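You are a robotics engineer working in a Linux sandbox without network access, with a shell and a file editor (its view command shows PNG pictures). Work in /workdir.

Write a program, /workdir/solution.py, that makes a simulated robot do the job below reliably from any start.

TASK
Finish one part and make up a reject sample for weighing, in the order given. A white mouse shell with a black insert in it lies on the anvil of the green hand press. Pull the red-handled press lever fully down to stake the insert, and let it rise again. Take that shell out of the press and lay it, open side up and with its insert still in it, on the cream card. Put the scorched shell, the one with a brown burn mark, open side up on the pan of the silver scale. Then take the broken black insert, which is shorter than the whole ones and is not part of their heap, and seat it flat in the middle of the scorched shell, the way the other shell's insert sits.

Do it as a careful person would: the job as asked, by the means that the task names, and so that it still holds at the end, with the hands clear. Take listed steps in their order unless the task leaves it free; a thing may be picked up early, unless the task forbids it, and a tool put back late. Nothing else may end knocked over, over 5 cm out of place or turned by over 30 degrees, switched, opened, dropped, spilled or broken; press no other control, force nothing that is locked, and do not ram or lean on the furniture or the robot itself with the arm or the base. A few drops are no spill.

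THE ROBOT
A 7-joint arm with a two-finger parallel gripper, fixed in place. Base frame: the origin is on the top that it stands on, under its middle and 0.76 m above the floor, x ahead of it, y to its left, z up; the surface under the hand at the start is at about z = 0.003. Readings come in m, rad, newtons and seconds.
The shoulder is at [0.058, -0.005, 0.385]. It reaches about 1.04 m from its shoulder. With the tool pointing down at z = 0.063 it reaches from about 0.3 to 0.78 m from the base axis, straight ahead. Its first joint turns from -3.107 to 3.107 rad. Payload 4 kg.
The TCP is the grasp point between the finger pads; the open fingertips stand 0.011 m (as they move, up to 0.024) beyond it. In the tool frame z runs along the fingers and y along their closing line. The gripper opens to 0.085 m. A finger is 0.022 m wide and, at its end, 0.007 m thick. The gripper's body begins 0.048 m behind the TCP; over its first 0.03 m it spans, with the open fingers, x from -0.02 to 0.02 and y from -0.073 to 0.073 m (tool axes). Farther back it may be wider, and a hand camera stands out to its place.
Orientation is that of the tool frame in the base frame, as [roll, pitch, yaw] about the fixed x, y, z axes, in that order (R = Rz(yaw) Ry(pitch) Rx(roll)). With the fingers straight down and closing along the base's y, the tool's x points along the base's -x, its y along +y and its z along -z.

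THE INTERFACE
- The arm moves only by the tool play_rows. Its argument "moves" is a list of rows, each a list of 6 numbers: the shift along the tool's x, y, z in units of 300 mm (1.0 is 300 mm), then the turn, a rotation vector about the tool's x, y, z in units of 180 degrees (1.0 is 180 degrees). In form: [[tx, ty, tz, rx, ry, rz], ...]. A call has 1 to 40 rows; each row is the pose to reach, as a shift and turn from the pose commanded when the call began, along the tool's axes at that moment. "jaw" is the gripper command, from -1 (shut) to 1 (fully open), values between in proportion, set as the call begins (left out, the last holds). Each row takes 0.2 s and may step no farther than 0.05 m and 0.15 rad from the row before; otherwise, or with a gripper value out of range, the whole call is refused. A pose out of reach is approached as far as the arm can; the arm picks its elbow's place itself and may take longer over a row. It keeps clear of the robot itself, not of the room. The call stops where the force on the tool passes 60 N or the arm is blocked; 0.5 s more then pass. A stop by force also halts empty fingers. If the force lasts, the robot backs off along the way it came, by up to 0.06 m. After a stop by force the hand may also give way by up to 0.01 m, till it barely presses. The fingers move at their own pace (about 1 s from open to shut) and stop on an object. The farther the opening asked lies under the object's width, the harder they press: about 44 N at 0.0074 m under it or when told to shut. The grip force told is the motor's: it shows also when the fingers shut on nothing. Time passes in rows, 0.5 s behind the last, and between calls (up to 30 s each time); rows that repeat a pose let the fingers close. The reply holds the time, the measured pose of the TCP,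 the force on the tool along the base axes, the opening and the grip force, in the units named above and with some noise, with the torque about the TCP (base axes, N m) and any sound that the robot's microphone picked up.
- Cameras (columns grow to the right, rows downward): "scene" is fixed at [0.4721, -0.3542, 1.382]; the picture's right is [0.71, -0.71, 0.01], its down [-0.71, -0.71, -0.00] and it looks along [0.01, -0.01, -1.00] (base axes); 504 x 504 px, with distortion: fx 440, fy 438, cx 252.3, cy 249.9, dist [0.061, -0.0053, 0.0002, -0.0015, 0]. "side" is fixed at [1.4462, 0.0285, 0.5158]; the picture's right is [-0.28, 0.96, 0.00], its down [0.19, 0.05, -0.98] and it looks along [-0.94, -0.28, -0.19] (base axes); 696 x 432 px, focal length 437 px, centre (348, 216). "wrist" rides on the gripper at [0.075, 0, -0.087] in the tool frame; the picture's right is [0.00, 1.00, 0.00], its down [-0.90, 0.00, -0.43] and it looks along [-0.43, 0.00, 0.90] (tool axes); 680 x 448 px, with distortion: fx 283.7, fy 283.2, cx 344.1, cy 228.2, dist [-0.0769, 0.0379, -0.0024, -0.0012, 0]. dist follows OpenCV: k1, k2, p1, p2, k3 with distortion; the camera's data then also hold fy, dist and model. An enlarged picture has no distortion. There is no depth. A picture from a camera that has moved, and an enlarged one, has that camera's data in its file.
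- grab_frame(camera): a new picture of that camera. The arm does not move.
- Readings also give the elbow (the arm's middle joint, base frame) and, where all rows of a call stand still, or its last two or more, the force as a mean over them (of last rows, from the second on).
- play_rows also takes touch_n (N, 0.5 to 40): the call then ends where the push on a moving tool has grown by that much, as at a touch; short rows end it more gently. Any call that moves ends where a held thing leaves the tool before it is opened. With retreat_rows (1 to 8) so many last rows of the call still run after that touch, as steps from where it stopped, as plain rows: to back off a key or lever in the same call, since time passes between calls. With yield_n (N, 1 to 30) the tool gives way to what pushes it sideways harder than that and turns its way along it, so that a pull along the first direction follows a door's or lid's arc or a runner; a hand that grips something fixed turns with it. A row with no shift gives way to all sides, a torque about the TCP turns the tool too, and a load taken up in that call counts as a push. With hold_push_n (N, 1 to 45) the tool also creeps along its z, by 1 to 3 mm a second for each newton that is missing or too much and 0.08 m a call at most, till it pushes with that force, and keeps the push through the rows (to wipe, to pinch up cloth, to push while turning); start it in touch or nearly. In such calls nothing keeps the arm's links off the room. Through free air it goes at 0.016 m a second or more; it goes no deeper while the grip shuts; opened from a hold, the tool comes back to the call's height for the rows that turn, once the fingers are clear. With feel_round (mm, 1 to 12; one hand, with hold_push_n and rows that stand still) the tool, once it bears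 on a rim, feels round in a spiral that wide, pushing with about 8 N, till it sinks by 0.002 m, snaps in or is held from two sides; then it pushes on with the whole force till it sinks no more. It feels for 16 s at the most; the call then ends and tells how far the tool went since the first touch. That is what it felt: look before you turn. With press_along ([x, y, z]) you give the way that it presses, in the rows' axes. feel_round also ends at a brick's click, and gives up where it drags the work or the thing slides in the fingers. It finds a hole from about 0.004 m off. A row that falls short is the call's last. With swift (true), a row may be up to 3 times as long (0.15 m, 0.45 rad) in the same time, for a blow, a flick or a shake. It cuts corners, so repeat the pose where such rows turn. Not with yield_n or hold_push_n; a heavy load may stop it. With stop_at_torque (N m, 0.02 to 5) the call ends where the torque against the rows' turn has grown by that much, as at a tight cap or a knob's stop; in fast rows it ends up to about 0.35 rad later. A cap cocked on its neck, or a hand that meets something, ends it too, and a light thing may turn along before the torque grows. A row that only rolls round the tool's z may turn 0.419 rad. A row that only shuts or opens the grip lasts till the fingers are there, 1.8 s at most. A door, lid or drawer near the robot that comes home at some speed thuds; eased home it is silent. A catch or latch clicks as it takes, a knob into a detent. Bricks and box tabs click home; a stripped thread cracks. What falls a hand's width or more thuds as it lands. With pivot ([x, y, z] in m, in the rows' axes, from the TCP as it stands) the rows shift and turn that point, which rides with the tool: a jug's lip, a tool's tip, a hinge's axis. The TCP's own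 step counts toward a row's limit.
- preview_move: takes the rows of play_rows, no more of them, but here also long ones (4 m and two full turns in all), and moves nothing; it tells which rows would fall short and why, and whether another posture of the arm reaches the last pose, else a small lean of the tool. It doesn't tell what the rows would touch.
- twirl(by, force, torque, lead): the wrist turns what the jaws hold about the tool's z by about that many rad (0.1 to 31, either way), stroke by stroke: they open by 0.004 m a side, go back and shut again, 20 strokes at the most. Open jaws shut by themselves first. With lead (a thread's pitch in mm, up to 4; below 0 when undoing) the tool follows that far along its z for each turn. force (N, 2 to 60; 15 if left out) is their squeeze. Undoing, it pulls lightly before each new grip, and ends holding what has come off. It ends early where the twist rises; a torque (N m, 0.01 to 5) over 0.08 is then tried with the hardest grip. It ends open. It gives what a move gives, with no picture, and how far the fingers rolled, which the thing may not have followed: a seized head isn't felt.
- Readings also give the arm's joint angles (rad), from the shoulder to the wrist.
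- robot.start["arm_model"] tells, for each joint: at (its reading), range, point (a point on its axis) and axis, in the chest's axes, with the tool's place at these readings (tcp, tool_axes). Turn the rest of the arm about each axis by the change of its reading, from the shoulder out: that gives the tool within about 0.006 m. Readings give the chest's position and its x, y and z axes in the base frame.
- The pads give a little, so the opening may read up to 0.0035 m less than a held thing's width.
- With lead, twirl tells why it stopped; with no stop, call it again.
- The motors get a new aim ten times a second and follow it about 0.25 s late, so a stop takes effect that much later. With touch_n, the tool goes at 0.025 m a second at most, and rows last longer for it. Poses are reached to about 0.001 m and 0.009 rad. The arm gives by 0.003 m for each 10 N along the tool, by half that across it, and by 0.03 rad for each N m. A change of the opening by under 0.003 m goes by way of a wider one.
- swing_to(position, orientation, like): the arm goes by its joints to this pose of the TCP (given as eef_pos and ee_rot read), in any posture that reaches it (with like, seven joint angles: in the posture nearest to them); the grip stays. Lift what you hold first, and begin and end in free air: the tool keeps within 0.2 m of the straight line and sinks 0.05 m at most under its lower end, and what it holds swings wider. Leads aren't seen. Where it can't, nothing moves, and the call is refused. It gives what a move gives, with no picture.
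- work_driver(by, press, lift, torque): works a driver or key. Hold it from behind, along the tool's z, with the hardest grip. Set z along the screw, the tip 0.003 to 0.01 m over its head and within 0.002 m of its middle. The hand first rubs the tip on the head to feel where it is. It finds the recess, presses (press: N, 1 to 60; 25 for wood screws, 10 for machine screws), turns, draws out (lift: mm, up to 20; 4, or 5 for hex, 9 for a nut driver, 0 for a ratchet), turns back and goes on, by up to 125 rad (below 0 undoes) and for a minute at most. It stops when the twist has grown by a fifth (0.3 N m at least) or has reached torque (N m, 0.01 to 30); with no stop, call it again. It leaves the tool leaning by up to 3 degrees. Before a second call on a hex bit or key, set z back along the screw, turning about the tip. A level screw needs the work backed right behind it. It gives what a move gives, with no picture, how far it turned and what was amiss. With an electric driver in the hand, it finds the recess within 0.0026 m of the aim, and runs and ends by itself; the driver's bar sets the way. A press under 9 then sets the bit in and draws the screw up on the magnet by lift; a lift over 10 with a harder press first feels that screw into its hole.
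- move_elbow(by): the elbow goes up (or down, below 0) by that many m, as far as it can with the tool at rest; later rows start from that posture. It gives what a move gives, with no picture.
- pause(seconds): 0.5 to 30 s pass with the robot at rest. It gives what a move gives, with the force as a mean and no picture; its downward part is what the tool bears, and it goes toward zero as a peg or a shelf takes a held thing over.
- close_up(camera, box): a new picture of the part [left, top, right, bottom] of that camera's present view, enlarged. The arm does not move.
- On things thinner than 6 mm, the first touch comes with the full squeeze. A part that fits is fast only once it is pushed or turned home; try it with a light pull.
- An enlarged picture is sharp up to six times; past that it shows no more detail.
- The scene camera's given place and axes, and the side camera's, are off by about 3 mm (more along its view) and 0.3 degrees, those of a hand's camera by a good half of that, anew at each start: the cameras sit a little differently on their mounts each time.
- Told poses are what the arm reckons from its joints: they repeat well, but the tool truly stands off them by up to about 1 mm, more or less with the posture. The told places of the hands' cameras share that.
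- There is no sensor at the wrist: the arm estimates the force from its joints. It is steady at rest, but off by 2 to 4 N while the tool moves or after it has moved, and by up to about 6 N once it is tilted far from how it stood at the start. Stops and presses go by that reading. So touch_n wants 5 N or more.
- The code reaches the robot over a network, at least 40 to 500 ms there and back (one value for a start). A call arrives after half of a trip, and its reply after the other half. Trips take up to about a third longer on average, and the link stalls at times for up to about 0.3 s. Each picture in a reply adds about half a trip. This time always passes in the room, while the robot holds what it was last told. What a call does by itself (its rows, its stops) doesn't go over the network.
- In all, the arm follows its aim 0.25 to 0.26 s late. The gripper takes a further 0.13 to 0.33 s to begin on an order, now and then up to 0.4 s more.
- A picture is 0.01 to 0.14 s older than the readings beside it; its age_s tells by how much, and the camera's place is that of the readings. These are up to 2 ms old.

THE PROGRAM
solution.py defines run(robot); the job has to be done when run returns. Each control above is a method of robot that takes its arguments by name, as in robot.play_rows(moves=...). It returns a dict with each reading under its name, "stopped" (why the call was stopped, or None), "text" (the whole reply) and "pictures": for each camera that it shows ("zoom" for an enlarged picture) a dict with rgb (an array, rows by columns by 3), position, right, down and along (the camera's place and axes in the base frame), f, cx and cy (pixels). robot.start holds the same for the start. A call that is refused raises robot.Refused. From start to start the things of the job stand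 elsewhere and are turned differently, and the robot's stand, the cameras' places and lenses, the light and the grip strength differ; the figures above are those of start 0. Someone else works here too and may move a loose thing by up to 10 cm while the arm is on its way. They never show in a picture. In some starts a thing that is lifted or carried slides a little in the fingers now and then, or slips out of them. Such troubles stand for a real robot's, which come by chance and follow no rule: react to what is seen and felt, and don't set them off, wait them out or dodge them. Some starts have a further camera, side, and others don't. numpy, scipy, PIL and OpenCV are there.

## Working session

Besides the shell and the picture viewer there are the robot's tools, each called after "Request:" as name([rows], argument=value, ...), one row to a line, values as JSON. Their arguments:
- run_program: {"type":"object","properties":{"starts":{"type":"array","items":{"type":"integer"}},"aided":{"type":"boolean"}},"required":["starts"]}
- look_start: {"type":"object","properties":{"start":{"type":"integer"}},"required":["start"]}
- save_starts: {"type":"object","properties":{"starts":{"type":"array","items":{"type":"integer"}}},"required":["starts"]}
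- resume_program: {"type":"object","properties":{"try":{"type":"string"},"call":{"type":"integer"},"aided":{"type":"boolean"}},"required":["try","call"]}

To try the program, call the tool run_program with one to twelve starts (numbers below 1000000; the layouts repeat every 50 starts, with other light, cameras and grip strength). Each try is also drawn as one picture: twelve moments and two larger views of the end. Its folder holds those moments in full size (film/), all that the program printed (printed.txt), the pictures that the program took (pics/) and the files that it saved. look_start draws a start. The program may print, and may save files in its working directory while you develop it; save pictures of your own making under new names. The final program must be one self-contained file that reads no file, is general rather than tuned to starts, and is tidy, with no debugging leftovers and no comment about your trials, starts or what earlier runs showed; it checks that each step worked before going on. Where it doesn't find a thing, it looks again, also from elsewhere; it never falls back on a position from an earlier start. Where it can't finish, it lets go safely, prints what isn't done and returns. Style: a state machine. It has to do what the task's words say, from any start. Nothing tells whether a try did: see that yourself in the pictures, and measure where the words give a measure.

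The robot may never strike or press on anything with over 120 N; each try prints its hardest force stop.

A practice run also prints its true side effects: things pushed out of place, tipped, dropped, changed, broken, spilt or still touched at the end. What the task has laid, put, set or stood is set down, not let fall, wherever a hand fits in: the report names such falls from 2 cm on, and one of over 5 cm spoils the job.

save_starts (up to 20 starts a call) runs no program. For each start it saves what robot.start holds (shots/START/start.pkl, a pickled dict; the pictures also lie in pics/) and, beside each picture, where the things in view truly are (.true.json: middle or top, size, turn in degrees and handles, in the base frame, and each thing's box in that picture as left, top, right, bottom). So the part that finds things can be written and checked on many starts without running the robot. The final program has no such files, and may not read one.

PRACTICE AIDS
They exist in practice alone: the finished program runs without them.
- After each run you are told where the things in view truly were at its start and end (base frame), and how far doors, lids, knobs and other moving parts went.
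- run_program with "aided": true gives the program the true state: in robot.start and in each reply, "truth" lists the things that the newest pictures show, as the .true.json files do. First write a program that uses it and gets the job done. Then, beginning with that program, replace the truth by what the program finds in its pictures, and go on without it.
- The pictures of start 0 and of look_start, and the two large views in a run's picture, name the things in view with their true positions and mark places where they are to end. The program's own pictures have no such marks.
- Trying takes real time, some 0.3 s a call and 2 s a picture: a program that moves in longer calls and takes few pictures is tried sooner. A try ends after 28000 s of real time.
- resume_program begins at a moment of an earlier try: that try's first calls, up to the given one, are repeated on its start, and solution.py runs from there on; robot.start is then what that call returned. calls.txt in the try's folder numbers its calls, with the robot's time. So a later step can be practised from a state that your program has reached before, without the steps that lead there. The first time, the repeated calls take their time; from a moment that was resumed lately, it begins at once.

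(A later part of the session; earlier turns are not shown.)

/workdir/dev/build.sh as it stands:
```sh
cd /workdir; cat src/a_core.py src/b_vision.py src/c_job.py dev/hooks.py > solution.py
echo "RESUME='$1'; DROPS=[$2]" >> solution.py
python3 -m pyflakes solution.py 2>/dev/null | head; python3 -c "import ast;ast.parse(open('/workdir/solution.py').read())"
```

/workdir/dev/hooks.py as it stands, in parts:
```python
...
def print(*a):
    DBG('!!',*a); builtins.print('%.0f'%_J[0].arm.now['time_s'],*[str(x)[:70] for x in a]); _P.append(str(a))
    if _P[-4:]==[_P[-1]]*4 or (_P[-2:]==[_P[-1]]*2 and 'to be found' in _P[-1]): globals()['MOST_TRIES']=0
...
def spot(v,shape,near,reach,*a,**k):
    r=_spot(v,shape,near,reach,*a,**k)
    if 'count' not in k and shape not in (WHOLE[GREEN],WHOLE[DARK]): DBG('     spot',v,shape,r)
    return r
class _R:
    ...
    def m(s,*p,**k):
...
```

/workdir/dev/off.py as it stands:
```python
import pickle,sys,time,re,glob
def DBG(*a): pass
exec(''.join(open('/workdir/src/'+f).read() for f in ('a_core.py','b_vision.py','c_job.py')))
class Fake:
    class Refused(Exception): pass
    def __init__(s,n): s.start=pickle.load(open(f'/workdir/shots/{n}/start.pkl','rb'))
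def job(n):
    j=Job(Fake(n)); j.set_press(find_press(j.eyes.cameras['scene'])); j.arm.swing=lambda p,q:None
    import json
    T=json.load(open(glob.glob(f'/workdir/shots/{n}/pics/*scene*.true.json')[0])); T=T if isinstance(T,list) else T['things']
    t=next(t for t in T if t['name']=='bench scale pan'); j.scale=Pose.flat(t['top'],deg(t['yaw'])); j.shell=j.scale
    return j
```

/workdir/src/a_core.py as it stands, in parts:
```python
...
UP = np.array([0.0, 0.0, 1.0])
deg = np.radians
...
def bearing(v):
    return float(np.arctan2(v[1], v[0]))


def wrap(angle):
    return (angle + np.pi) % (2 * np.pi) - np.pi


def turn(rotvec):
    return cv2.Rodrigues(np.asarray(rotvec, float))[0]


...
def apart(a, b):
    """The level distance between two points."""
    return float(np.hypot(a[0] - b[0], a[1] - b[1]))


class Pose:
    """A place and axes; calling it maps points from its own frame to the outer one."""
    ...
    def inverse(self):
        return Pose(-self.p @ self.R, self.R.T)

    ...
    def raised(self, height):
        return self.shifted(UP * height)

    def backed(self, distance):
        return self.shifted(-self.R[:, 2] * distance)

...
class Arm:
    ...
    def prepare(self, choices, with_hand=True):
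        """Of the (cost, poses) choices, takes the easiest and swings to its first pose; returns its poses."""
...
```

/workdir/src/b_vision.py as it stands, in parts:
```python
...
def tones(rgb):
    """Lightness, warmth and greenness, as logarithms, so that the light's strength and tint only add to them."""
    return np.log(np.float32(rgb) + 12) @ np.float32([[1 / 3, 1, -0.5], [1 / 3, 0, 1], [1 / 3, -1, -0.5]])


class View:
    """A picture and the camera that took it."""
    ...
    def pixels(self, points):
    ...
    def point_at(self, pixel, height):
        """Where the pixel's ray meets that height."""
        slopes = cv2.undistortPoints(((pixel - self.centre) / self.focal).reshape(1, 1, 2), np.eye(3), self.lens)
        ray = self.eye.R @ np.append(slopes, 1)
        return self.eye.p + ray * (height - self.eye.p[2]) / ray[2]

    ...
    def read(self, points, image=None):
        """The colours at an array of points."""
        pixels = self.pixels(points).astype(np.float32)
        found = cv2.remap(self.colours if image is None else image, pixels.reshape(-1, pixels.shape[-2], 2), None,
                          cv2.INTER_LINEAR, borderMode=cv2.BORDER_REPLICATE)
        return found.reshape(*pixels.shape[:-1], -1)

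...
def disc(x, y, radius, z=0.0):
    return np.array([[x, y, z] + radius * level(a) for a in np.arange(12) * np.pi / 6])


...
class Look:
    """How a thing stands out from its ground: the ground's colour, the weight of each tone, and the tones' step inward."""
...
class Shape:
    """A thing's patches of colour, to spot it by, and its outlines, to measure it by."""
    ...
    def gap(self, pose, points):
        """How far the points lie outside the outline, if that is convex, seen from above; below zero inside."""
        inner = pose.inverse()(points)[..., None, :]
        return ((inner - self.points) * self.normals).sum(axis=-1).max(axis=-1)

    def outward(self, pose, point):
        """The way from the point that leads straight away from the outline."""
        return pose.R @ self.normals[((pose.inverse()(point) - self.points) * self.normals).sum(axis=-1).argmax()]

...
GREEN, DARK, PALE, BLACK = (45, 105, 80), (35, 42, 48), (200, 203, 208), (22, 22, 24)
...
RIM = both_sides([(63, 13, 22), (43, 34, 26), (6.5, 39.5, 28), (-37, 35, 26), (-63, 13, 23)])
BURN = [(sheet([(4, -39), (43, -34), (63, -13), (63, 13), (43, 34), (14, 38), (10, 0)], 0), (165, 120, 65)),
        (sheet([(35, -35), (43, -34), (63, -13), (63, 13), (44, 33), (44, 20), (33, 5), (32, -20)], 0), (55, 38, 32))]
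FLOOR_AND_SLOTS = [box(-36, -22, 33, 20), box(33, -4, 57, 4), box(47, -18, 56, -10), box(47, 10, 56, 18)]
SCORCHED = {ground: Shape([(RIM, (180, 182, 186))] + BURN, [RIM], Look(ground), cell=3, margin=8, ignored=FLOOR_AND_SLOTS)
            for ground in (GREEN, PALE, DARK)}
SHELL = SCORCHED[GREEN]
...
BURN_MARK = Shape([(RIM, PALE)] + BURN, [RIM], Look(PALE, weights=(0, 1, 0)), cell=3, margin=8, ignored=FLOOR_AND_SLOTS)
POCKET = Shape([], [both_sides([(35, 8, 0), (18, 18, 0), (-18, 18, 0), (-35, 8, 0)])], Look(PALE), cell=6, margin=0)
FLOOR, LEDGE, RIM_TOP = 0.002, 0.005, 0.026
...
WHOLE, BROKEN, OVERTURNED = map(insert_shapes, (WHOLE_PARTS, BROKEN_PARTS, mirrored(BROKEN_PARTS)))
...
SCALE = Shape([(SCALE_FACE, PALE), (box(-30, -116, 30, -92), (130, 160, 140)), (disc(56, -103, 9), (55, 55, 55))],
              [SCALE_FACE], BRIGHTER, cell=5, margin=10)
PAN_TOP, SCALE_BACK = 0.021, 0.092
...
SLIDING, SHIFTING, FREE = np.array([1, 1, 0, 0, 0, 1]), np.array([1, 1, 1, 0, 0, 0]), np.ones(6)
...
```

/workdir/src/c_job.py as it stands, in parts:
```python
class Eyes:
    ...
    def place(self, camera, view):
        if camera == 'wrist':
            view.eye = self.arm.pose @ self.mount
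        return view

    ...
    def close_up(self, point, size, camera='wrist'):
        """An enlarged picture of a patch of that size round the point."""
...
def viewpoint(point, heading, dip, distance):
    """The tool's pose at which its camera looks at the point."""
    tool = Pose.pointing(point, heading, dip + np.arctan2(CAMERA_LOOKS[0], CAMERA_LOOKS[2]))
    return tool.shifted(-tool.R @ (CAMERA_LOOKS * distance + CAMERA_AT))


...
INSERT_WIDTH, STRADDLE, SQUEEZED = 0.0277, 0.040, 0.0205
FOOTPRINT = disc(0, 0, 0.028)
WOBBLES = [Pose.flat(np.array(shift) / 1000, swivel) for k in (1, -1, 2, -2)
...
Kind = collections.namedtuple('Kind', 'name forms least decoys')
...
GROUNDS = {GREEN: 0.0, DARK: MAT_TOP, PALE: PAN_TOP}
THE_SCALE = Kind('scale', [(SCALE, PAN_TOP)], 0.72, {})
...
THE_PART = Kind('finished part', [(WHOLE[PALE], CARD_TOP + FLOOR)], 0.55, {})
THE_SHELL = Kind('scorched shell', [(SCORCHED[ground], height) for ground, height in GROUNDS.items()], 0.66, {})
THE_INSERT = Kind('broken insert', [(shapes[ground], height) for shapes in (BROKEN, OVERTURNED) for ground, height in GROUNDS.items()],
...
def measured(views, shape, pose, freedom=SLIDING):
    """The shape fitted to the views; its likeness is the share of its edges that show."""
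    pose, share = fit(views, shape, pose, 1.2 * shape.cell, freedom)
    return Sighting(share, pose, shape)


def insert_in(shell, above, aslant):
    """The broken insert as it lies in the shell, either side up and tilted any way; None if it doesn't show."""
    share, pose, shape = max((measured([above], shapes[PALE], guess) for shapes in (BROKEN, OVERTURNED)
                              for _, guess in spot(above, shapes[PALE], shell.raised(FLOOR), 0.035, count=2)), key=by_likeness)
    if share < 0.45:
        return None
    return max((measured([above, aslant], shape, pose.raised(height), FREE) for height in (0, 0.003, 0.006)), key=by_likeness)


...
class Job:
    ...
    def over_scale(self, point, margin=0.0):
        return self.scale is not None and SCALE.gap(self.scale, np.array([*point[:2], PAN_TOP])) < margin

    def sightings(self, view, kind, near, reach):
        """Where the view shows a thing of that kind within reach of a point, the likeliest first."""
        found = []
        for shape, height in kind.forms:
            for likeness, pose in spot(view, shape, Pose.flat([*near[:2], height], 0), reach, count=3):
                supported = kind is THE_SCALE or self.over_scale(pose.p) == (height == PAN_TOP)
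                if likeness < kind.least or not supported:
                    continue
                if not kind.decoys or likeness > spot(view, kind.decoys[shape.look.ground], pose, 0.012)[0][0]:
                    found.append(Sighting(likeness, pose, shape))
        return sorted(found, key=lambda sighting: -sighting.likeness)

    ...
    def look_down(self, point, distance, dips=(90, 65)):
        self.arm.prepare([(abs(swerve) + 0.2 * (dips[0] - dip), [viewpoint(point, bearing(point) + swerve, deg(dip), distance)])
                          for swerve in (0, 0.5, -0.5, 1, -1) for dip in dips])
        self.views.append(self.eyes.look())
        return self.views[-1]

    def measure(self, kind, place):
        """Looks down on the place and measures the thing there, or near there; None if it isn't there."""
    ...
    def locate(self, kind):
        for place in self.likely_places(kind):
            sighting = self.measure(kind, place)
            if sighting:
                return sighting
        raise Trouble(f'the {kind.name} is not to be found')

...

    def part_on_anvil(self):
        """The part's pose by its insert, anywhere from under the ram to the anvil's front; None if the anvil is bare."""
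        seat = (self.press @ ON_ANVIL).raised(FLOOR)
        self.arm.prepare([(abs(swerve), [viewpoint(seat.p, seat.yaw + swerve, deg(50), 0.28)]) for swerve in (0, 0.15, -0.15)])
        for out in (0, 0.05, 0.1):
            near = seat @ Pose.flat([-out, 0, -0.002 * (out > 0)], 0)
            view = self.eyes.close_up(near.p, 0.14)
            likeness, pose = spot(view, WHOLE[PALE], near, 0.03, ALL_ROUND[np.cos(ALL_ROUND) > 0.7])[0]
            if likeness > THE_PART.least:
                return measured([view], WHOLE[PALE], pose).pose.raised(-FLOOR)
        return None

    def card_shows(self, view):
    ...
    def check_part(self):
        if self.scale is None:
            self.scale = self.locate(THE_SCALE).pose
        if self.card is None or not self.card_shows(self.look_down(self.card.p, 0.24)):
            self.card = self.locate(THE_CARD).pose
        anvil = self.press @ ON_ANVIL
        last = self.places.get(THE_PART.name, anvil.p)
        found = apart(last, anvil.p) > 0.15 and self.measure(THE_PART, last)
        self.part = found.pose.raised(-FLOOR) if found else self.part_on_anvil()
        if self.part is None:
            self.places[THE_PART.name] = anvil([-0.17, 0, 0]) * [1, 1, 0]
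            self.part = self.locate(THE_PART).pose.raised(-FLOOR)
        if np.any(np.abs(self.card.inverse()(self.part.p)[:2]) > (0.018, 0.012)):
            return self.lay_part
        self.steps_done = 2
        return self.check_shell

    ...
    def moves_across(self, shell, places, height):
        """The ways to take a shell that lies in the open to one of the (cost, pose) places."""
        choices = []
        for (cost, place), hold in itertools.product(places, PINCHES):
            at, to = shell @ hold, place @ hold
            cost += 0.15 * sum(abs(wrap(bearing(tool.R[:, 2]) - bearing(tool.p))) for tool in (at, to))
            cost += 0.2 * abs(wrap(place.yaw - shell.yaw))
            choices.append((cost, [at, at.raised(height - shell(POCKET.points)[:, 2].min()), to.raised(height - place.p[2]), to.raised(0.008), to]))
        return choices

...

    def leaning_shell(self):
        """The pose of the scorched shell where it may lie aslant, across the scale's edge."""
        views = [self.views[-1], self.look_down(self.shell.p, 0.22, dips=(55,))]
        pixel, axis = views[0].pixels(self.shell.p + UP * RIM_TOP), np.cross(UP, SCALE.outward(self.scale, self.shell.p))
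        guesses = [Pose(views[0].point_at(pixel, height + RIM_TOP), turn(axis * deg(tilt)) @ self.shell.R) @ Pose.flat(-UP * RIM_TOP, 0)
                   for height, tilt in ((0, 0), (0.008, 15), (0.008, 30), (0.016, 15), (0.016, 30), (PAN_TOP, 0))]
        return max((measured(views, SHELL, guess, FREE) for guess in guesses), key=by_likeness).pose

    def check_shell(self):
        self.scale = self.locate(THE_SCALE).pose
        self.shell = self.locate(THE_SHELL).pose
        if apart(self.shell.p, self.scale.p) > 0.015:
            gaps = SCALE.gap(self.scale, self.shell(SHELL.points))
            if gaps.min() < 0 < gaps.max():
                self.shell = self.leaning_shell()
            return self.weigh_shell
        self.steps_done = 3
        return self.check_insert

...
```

View /tmp/a.png

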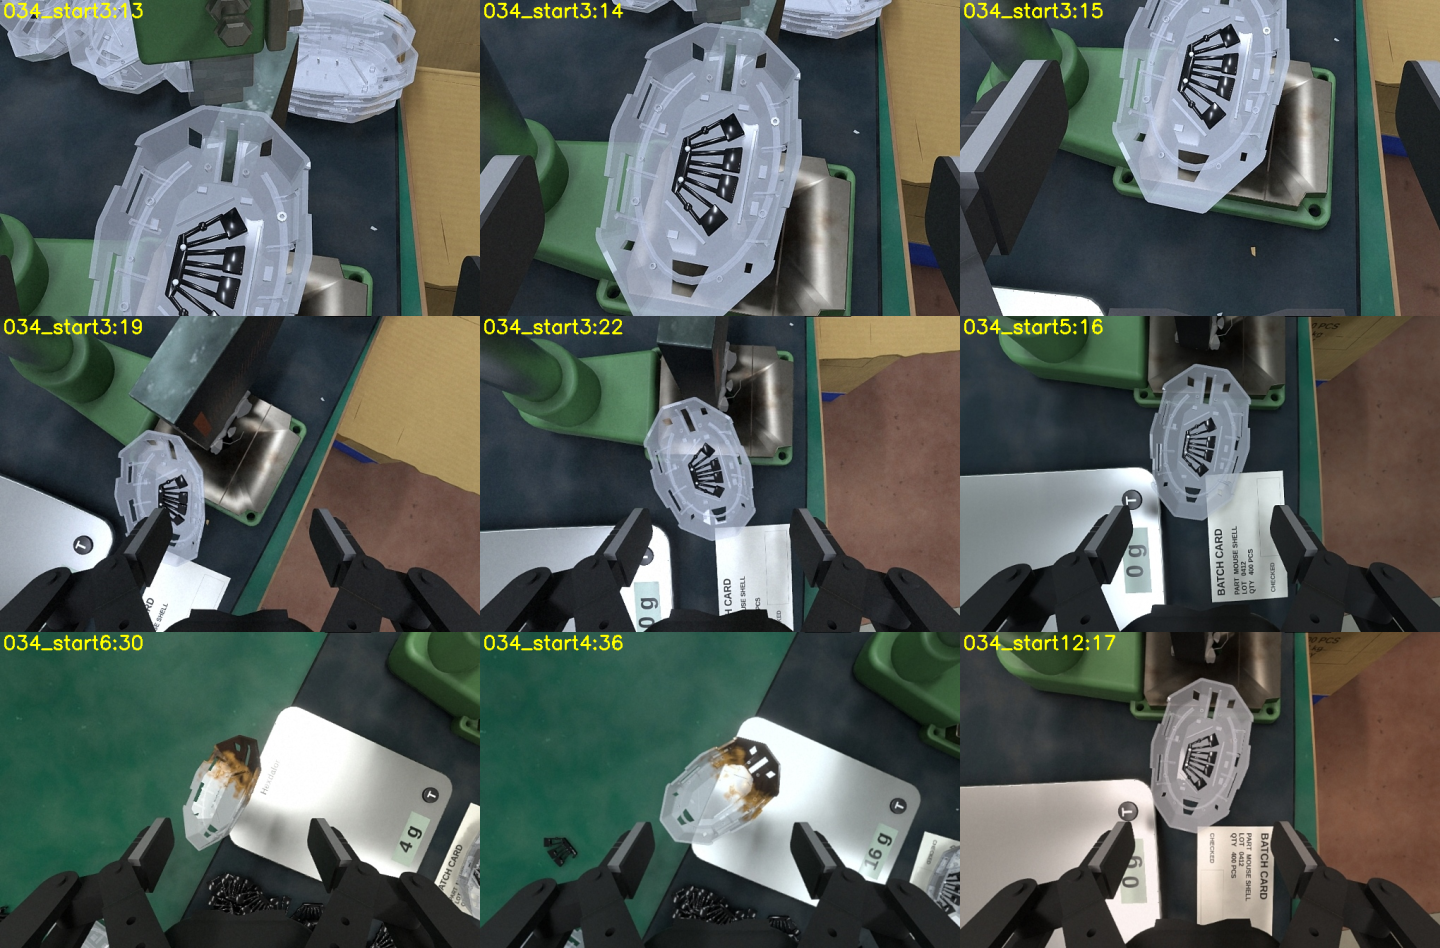

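```bash
cd /workdir && cat dev/pins.py | head -20 && python3 - <<'E'
p='src/c_job.py'; s=open(p).read()
a=s.index("    def leaning_shell(self):"); b=s.index("    def check_shell(self):")
s=s[:a]+s[b:]
s=s.replace('''            if gaps.min() < 0 < gaps.max():
                self.shell = self.leaning_shell()
''','''            if gaps.min() < 0.005 and gaps.max() > 0:
                self.shell = self.leaning(self.shell)
''')
s=s.replace('''def insert_in(shell, above, aslant):''','''def tilted_shell(views, flat):
    """The pose of a shell that may lie aslant, and that the first view shows like one at the flat pose."""
    rim = Pose.flat(UP * RIM_TOP, 0)
    pixel = views[0].pixels((flat @ rim).p)
    guesses = [Pose(views[0].point_at(pixel, flat.p[2] + RIM_TOP + rise), flat.R @ turn(deg(tilt))) @ rim.inverse()
               for rise in (-0.005, 0.01) for tilt in TILTS]
    return max((measured(views, SHELL, guess, FREE) for guess in guesses), key=by_likeness).pose


def insert_in(shell, above, aslant):''')
s=s.replace("FOOTPRINT = disc(","TILTS = [(0, 0, 0), (20, 0, 0), (-20, 0, 0), (38, 0, 0), (-38, 0, 0), (0, 20, 0), (0, -20, 0)]\nFOOTPRINT = disc(")
s=s.replace('''    def part_on_anvil(self):''','''    def leaning(self, flat):
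        """The pose of a shell that has just been seen and may lie aslant, by a second look from the side."""
        first = self.views[-1]
        self.arm.prepare([(abs(swerve), [viewpoint(flat.p, bearing(flat.p) + swerve, deg(55), 0.28)]) for swerve in (0.5, -0.5, 0.2, -0.2)
                          if swerve > 0.4 or swerve < -0.4 or True])
        return tilted_shell([first, self.eyes.close_up(flat.p, 0.22)], flat)

    def part_on_anvil(self):''')
s=s.replace('''        self.arm.prepare([(abs(swerve), [viewpoint(flat.p, bearing(flat.p) + swerve, deg(55), 0.28)]) for swerve in (0.5, -0.5, 0.2, -0.2)
                          if swerve > 0.4 or swerve < -0.4 or True])
''','''        self.arm.prepare([(-abs(swerve), [viewpoint(flat.p, bearing(flat.p) + swerve, deg(55), 0.28)]) for swerve in (0.5, -0.5, 0.2, -0.2)])
''')
s=s.replace('''            if likeness > THE_PART.least:
                return measured([view], WHOLE[PALE], pose).pose.raised(-FLOOR)
        return None
''','''            if likeness > 0.45:
                share, pose, _ = measured([view], WHOLE[PALE], pose)
                if share > 0.8 and apart(pose.p, seat.p) < 0.03:
                    return pose.raised(-FLOOR)
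                self.views.append(self.eyes.close_up(pose.p, 0.22))
                return self.leaning(pose.raised(-FLOOR))
        return None
''')
s=s.replace("near = seat @ Pose.flat([-out, 0, -0.002 * (out > 0)], 0)","near = seat @ Pose.flat([-out, 0, 0], 0)").replace("for out in (0, 0.05, 0.1):","for out in (0, 0.05):")
a=s.index("        found = apart(last, anvil.p) > 0.15"); b=s.index("        self.steps_done = 2")
s=s[:a]+'''        found = self.measure(THE_PART, last) if apart(last, anvil.p) > 0.15 else None
        if not found:
            self.part = self.part_on_anvil()
            if self.part:
                return self.lay_part
            self.places[THE_PART.name] = anvil([-0.15, 0, 0]) * [1, 1, 0]
            found = self.locate(THE_PART)
        self.part = found.pose.raised(-FLOOR)
        if np.any(np.abs(self.card.inverse()(self.part.p)[:2]) > (0.018, 0.012)):
            self.part = self.leaning(self.part)
            return self.lay_part
'''+s[b:]
s=s.replace('''            cost += 0.2 * abs(wrap(place.yaw - shell.yaw))
''','''            cost += 0.2 * abs(wrap(place.yaw - shell.yaw)) + 10 * max(0, 0.85 + at.R[2, 2])
''')
s=s.replace("THE_SHELL = Kind('scorched shell', [(SCORCHED[ground], height) for ground, height in GROUNDS.items()], 0.66, {})",
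"THE_SHELL = Kind('scorched shell', [(SCORCHED[ground], height) for ground, height in GROUNDS.items()] + [(BURN_MARK, PAN_TOP / 2)], 0.66, {})")
s=s.replace('''                supported = kind is THE_SCALE or self.over_scale(pose.p) == (height == PAN_TOP)
''','''                if shape is BURN_MARK:
                    supported = self.over_scale(pose.p, 0.04) and not self.over_scale(pose.p, -0.04)
                else:
                    supported = kind is THE_SCALE or self.over_scale(pose.p) == (height == PAN_TOP)
''')
open(p,'w').write(s)
E
cat > dev/tilttest.py <<'E'
exec(open('/workdir/dev/off.py').read())
def load(run,n):
    d=pickle.load(open(f'/workdir/runs/{run}/v{n:03d}.pkl','rb')); v=View.__new__(View); v.rgb=cv2.imdecode(d['jpg'],1)[...,::-1]; v.colours=tones(v.rgb)
    v.size=np.array(v.colours.shape[1::-1]); v.eye=Pose(*d['eye']); v.focal,v.centre,v.lens=d['focal'],d['centre'],d['lens']; return v
def S(x): return '<%.1f %.1f %.1f y%.1f t%.1f> mid %s'%(*(x.p*1000),np.degrees(x.yaw),np.degrees(np.arccos(min(1,abs(x.R[2,2])))),np.round(x([0,0,0.014])*1000))
def F(x,y,z,a): return Pose.flat(np.array([x,y,z])/1000,deg(a))
if __name__=='__main__':
  for run,ns,flat,true in [('034_start3',(22,24),F(503.7,-543,4,-34.9),'501 -539 32 y-31 t25'),('034_start5',(16,18),F(414.2,-449.6,4,-57.4),'410 -449 25 -57 13'),('034_start12',(17,19),F(480.5,-523.5,4,-63.6),'477 -522 25 -61 13'),
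    ('034_start3',(14,16),F(531.9,-579.6,113,-48.8),'530 -578 127 -51 18'),('034_start7',(14,16),F(389.5,-495.6,4,-62.5),'389 -495 18 -63 0'),('034_start10',(27,29),F(538.7,-185,0,160),'541 -187 26 165 28')]:
    t=time.time(); print(run,S(tilted_shell([load(run,n) for n in ns],flat)),'|',true,'%.1fs'%(time.time()-t))
  for run,n,p in [('034_start6',30,(542,-211)),('034_start4',36,(510,-201)),('034_start7',34,(571,-254)),('034_start10',27,(538,-204)),('034_start9',27,(587,-233)),('034_start4',30,(534,-167))]:
    v=load(run,n); r=spot(v,BURN_MARK,F(*p,10.5,0),0.13,count=2); print(run,[(round(a,2),S(b)) for a,b in r], S(measured([v],BURN_MARK,r[0][1]).pose))
E
python3 dev/tilttest.py
```

```text
exec(open('/workdir/dev/vis.py').read())
import re
def load(run,n):
    d=pickle.load(open(f'{run}/v{int(n):03d}.pkl','rb')); v=View.__new__(View)
    v.rgb=cv2.imdecode(d['jpg'],1)[...,::-1]; v.colours=tones(v.rgb); v.size=np.array(v.rgb.shape[1::-1]); v.eye=Pose(*d['eye']); v.focal,v.centre,v.lens=d['focal'],d['centre'],d['lens']; v.tool=Pose(*d['tool']); return v
def P(t):
    x=[float(k) for k in re.findall(r'-?\d+\.?\d*',t)]; return Pose.flat(np.array(x[:3])/1000,deg(x[3]))
if __name__=='__main__' and len(sys.argv)>1:
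  ims=[]
  for a in sys.argv[1:]:
    run=glob.glob('/workdir/runs/'+a)[0]
    l=[l for l in open(run+'/log.txt') if 'find_pins' in l][0]
    v=load(run,re.search(r'view(\d+)',l)[1]); ps=[P(t) for t in re.findall(r'<[^>]*>',l)]
    pts=ps[0](PINS.mean(axis=0)+lattice(0.012,0.00006)[100:-100]); im=v.read(pts,np.float32(v.rgb))[...,::-1]
    im=np.ascontiguousarray(np.clip((im-im.mean())*2.5+128,0,255).astype(np.uint8))
    if len(ps)>1:
      for pin in ps[1](PINS):
        u=(ps[0].inverse()(pin)-PINS.mean(axis=0))[:2]/0.00006+[im.shape[1]//2,im.shape[0]//2]; cv2.circle(im,(int(u[0]),int(u[1])),22,(0,0,255),1)
    cv2.putText(im,a,(4,18),0,0.6,(0,255,255),2); ims.append(im)
  sheet_of(ims,cols=3,w=400)
034_start3 <506.5 -542.4 14.3 y-28.8 t19.3> mid [ 503. -540.   27.] | 501 -539 32 y-31 t25 2.2s
034_start5 <413.5 -450.9 11.1 y-55.1 t11.6> mid [ 411. -450.   25.] | 410 -449 25 -57 13 2.1s
034_start12 <480.5 -524.1 10.0 y-61.0 t12.8> mid [ 478. -522.   24.] | 477 -522 25 -61 13 2.1s
034_start3 <538.4 -576.8 110.6 y-52.4 t29.0> mid [ 532. -576.  123.] | 530 -578 127 -51 18 2.6s
034_start7 <389.8 -495.4 3.6 y-63.7 t2.7> mid [ 390. -496.   18.] | 389 -495 18 -63 0 2.1s
034_start10 <536.7 -191.9 14.7 y164.8 t29.1> mid [ 542. -187.   27.] | 541 -187 26 165 28 1.9s
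034_start6 [(0.68, '<575.0 -172.0 10.5 y-127.5 t0.0> mid [ 575. -172.   24.]'), (0.66, '<542.0 -82.0 10.5 y-150.0 t0.0> mid [542. -82.  24.]')] <568.7 -165.3 10.5 y-113.4 t0.0> mid [ 569. -165.   24.]
034_start4 [(0.78, '<507.0 -201.0 10.5 y-67.5 t0.0> mid [ 507. -201.   24.]'), (0.7, '<525.0 -252.0 10.5 y112.5 t0.0> mid [ 525. -252.   24.]')] <512.5 -194.0 10.5 y-72.7 t0.0> mid [ 513. -194.   24.]
034_start7 [(0.83, '<574.0 -251.0 10.5 y150.0 t0.0> mid [ 574. -251.   24.]'), (0.78, '<526.0 -221.0 10.5 y-30.0 t0.0> mid [ 526. -221.   24.]')] <579.2 -254.4 10.5 y142.0 t0.0> mid [ 579. -254.   24.]
034_start10 [(0.74, '<541.0 -186.0 10.5 y165.0 t0.0> mid [ 541. -186.   24.]'), (0.67, '<493.0 -165.0 10.5 y-22.5 t0.0> mid [ 493. -165.   24.]')] <538.1 -188.8 10.5 y159.9 t0.0> mid [ 538. -189.   24.]
034_start9 [(0.72, '<587.0 -221.0 10.5 y-45.0 t0.0> mid [ 587. -221.   24.]'), (0.71, '<626.0 -260.0 10.5 y135.0 t0.0> mid [ 626. -260.   24.]')] <585.0 -221.6 10.5 y-42.0 t0.0> mid [ 585. -222.   24.]
034_start4 [(0.77, '<537.0 -167.0 10.5 y-90.0 t0.0> mid [ 537. -167.   24.]'), (0.66, '<540.0 -221.0 10.5 y97.5 t0.0> mid [ 540. -221.   24.]')] <533.8 -166.1 10.5 y-75.9 t0.0> mid [ 534. -166.   24.]
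```

```bash
cd /workdir && cat > /tmp/t.py <<'E'
src=open('/workdir/dev/tilttest.py').read().split("if __name__")[0]; exec(src)
INNER=Shape([(RIM,(180,182,186))]+BURN,[RIM],Look(PALE,(0.5,1,1)),cell=3,margin=1,ignored=FLOOR_AND_SLOTS)
MIX=Shape([(RIM,(180,182,186))]+BURN,[RIM],Look((110,150,135),(0.5,1,1)),cell=3,margin=5,ignored=FLOOR_AND_SLOTS)
for run,n,p,true in [('034_start6',30,(542,-211),'547 -193 -48 39'),('034_start4',36,(510,-201),'510 -199 -76 0'),('034_start7',34,(571,-254),'573 -253 145 0'),('034_start10',27,(538,-204),'541 -187 165 28'),('034_start9',27,(587,-233),'589 -221 -45 16'),('034_start4',30,(534,-167),'535 -167 -83 22')]:
    v=load(run,n); print(run,true); sc=job(int(run.split('start')[1])).scale; p=np.array([*p,0])/1000
    out=SCALE.outward(sc,p); edge=p-out*SCALE.gap(sc,p)+UP*PAN_TOP
    for tilt in (0,33):
      near=Pose(edge,turn(np.cross(UP,out)*deg(tilt)))
      print('  ',tilt,end=' ')
      for sh in (SHELL,SCORCHED[PALE],BURN_MARK,INNER,MIX):
        a,b=spot(v,sh,near,0.06)[0]; m=b([0,0,0.014])*1000; print('%.2f(%.0f %.0f %.0f)'%(a,m[0],m[1],np.degrees(b.yaw)),end=' ')
      print()
E
python3 /tmp/t.py
```

```text
034_start6 547 -193 -48 39
   0 0.55(549 -252 45) 0.60(552 -255 45) 0.69(576 -174 -135) 0.58(546 -255 38) 0.54(549 -252 45) 
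   33 0.64(549 -192 -45) 0.59(552 -255 45) 0.70(546 -192 -51) 0.67(549 -192 -51) 0.67(549 -192 -51) 
034_start4 510 -199 -76 0
   0 0.53(509 -196 -75) 0.59(506 -199 -68) 0.75(509 -199 -75) 0.77(509 -196 -75) 0.71(509 -196 -75) 
   33 0.48(510 -195 -85) 0.57(508 -197 -78) 0.74(503 -202 -64) 0.70(508 -197 -78) 0.64(508 -197 -78) 
034_start7 573 -253 145 0
   0 0.68(576 -255 142) 0.68(576 -255 142) 0.82(576 -252 150) 0.83(576 -255 142) 0.80(576 -255 142) 
   33 0.65(579 -252 141) 0.67(574 -257 148) 0.79(574 -254 148) 0.82(574 -257 148) 0.74(574 -257 148) 
034_start10 541 -187 165 28
   0 0.61(537 -193 158) 0.56(531 -196 150) 0.71(543 -190 165) 0.67(540 -193 158) 0.66(540 -190 165) 
   33 0.75(541 -186 168) 0.69(538 -189 161) 0.78(541 -186 168) 0.82(538 -186 168) 0.80(541 -186 168) 
034_start9 589 -221 -45 16
   0 0.51(591 -283 45) 0.59(594 -283 45) 0.68(588 -217 -53) 0.59(591 -283 45) 0.58(585 -220 -45) 
   33 0.72(592 -219 -45) 0.69(590 -224 -45) 0.76(629 -260 135) 0.82(587 -224 -45) 0.76(587 -224 -45) 
034_start4 535 -167 -83 22
   0 0.54(525 -236 60) 0.54(468 -248 172) 0.74(537 -164 -90) 0.62(534 -161 -83) 0.62(534 -161 -83) 
   33 0.67(536 -162 -78) 0.68(534 -170 -85) 0.77(531 -170 -78) 0.77(534 -170 -85) 0.72(534 -170 -85) 
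```

```bash
cd /workdir && python3 - <<'E'
p='src/c_job.py'; s=open(p).read()
s=s.replace(" + [(BURN_MARK, PAN_TOP / 2)], 0.66, {})",", 0.66, {})")
s=s.replace('''                if shape is BURN_MARK:
                    supported = self.over_scale(pose.p, 0.04) and not self.over_scale(pose.p, -0.04)
                else:
                    supported = kind is THE_SCALE or self.over_scale(pose.p) == (height == PAN_TOP)
''','''                supported = kind is THE_SCALE or self.over_scale(pose.p) == (height == PAN_TOP)
''')
s=s.replace("TILTS = [(0, 0, 0), (20, 0, 0), (-20, 0, 0), (38, 0, 0), (-38, 0, 0), (0, 20, 0), (0, -20, 0)]","TILTS = [(0, 0, 0), (20, 0, 0), (-20, 0, 0), (0, 20, 0), (0, -20, 0)]")
a=s.index("def tilted_shell("); b=s.index("def insert_in(")
s=s[:a]+'''def tilted_shell(views, rough):
    """The pose of a shell that may lie aslant, and that the first view shows like one at the rough pose."""
    rim = rough(UP * RIM_TOP)
    guesses = [Pose(views[0].point_at(views[0].pixels(rim), rim[2] + rise), rough.R @ turn(deg(tilt))).backed(RIM_TOP)
               for rise in (-0.008, 0.008) for tilt in TILTS]
    return max((measured(views, SHELL, guess, FREE) for guess in guesses), key=by_likeness).pose


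'''+s[b:]
a=s.index("    def leaning(self, flat):"); b=s.index("    def part_on_anvil(")
s=s[:a]+'''    def leaning(self, rough):
        """The pose of a shell that has just been seen and may lie aslant, by a second look from the side."""
        self.arm.prepare([(-abs(swerve), [viewpoint(rough.p, bearing(rough.p) + swerve, deg(55), 0.28)])
                          for swerve in (0.5, -0.5, 0.2, -0.2)])
        return tilted_shell([self.views[-1], self.eyes.close_up(rough.p, 0.22)], rough)

'''+s[b:]
a=s.index("    def check_shell(self):"); b=s.index("        self.steps_done = 3")
s=s[:a]+'''    def shell_on_edge(self):
        """The scorched shell's pose if it has come down on the scale's edge on its way to the pan, or None."""
        way = np.linspace([*self.shell.p[:2], PAN_TOP], self.scale.p, 100)
        edge = way[np.abs(SCALE.gap(self.scale, way)).argmin()]
        view, axis = self.look_down(edge, 0.24), np.cross(UP, SCALE.outward(self.scale, edge))
        likeness, pose = max((spot(view, GROUNDLESS, Pose(edge, turn(axis * tilt)), 0.06)[0] for tilt in (0, deg(33))),
                             key=operator.itemgetter(0))
        return self.leaning(pose) if likeness > 0.62 else None

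    def check_shell(self):
        self.scale = self.locate(THE_SCALE).pose
        found = shell = None
        if self.shell:
            found = self.measure(THE_SHELL, self.places[THE_SHELL.name])
            if not found or abs(SCALE.gap(self.scale, found.pose.p)) < 0.045:
                shell = self.shell_on_edge()
        self.shell = shell or (found or self.locate(THE_SHELL)).pose
        if apart(self.shell.p, self.scale.p) > 0.015:
            return self.weigh_shell
'''+s[b:]
open(p,'w').write(s)
p='src/b_vision.py'; s=open(p).read()
s=s.replace('''POCKET = Shape(''','''# The shell without its surroundings, for when it lies across two grounds.
GROUNDLESS = Shape([(RIM, (180, 182, 186))] + BURN, [RIM], Look(PALE, weights=(0.5, 1, 1)), cell=3, margin=1, ignored=FLOOR_AND_SLOTS)
POCKET = Shape(''')
open(p,'w').write(s)
E
python3 dev/tilttest.py | head -6
sh dev/build.sh "" "{3:[('p',170),('s',130),('s',90)],4:[('p',130),('s',120),('s',80)],5:[('p',110),('s',110)],6:[('p',160),('s',100)],7:[('p',150),('s',97)],11:[('p',150),('s',110)],13:[('p',140),('s',102)],12:[('p',145),('p',100),('s',95)]}"
```

```text
034_start3 <507.3 -542.8 15.2 y-30.7 t21.1> mid [ 503. -540.   28.] | 501 -539 32 y-31 t25 1.3s
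034_start5 <413.5 -450.8 11.1 y-55.0 t11.5> mid [ 411. -450.   25.] | 410 -449 25 -57 13 1.3s
034_start12 <480.6 -524.2 10.0 y-60.7 t12.5> mid [ 478. -522.   24.] | 477 -522 25 -61 13 1.3s
034_start3 <532.5 -580.9 112.4 y-50.5 t19.4> mid [ 529. -577.  126.] | 530 -578 127 -51 18 1.7s
034_start7 <388.7 -495.1 6.3 y-64.9 t7.7> mid [ 390. -496.   20.] | 389 -495 18 -63 0 1.3s
034_start10 <537.4 -190.1 8.0 y164.6 t23.5> mid [ 541. -186.   21.] | 541 -187 26 165 28 1.4s
```

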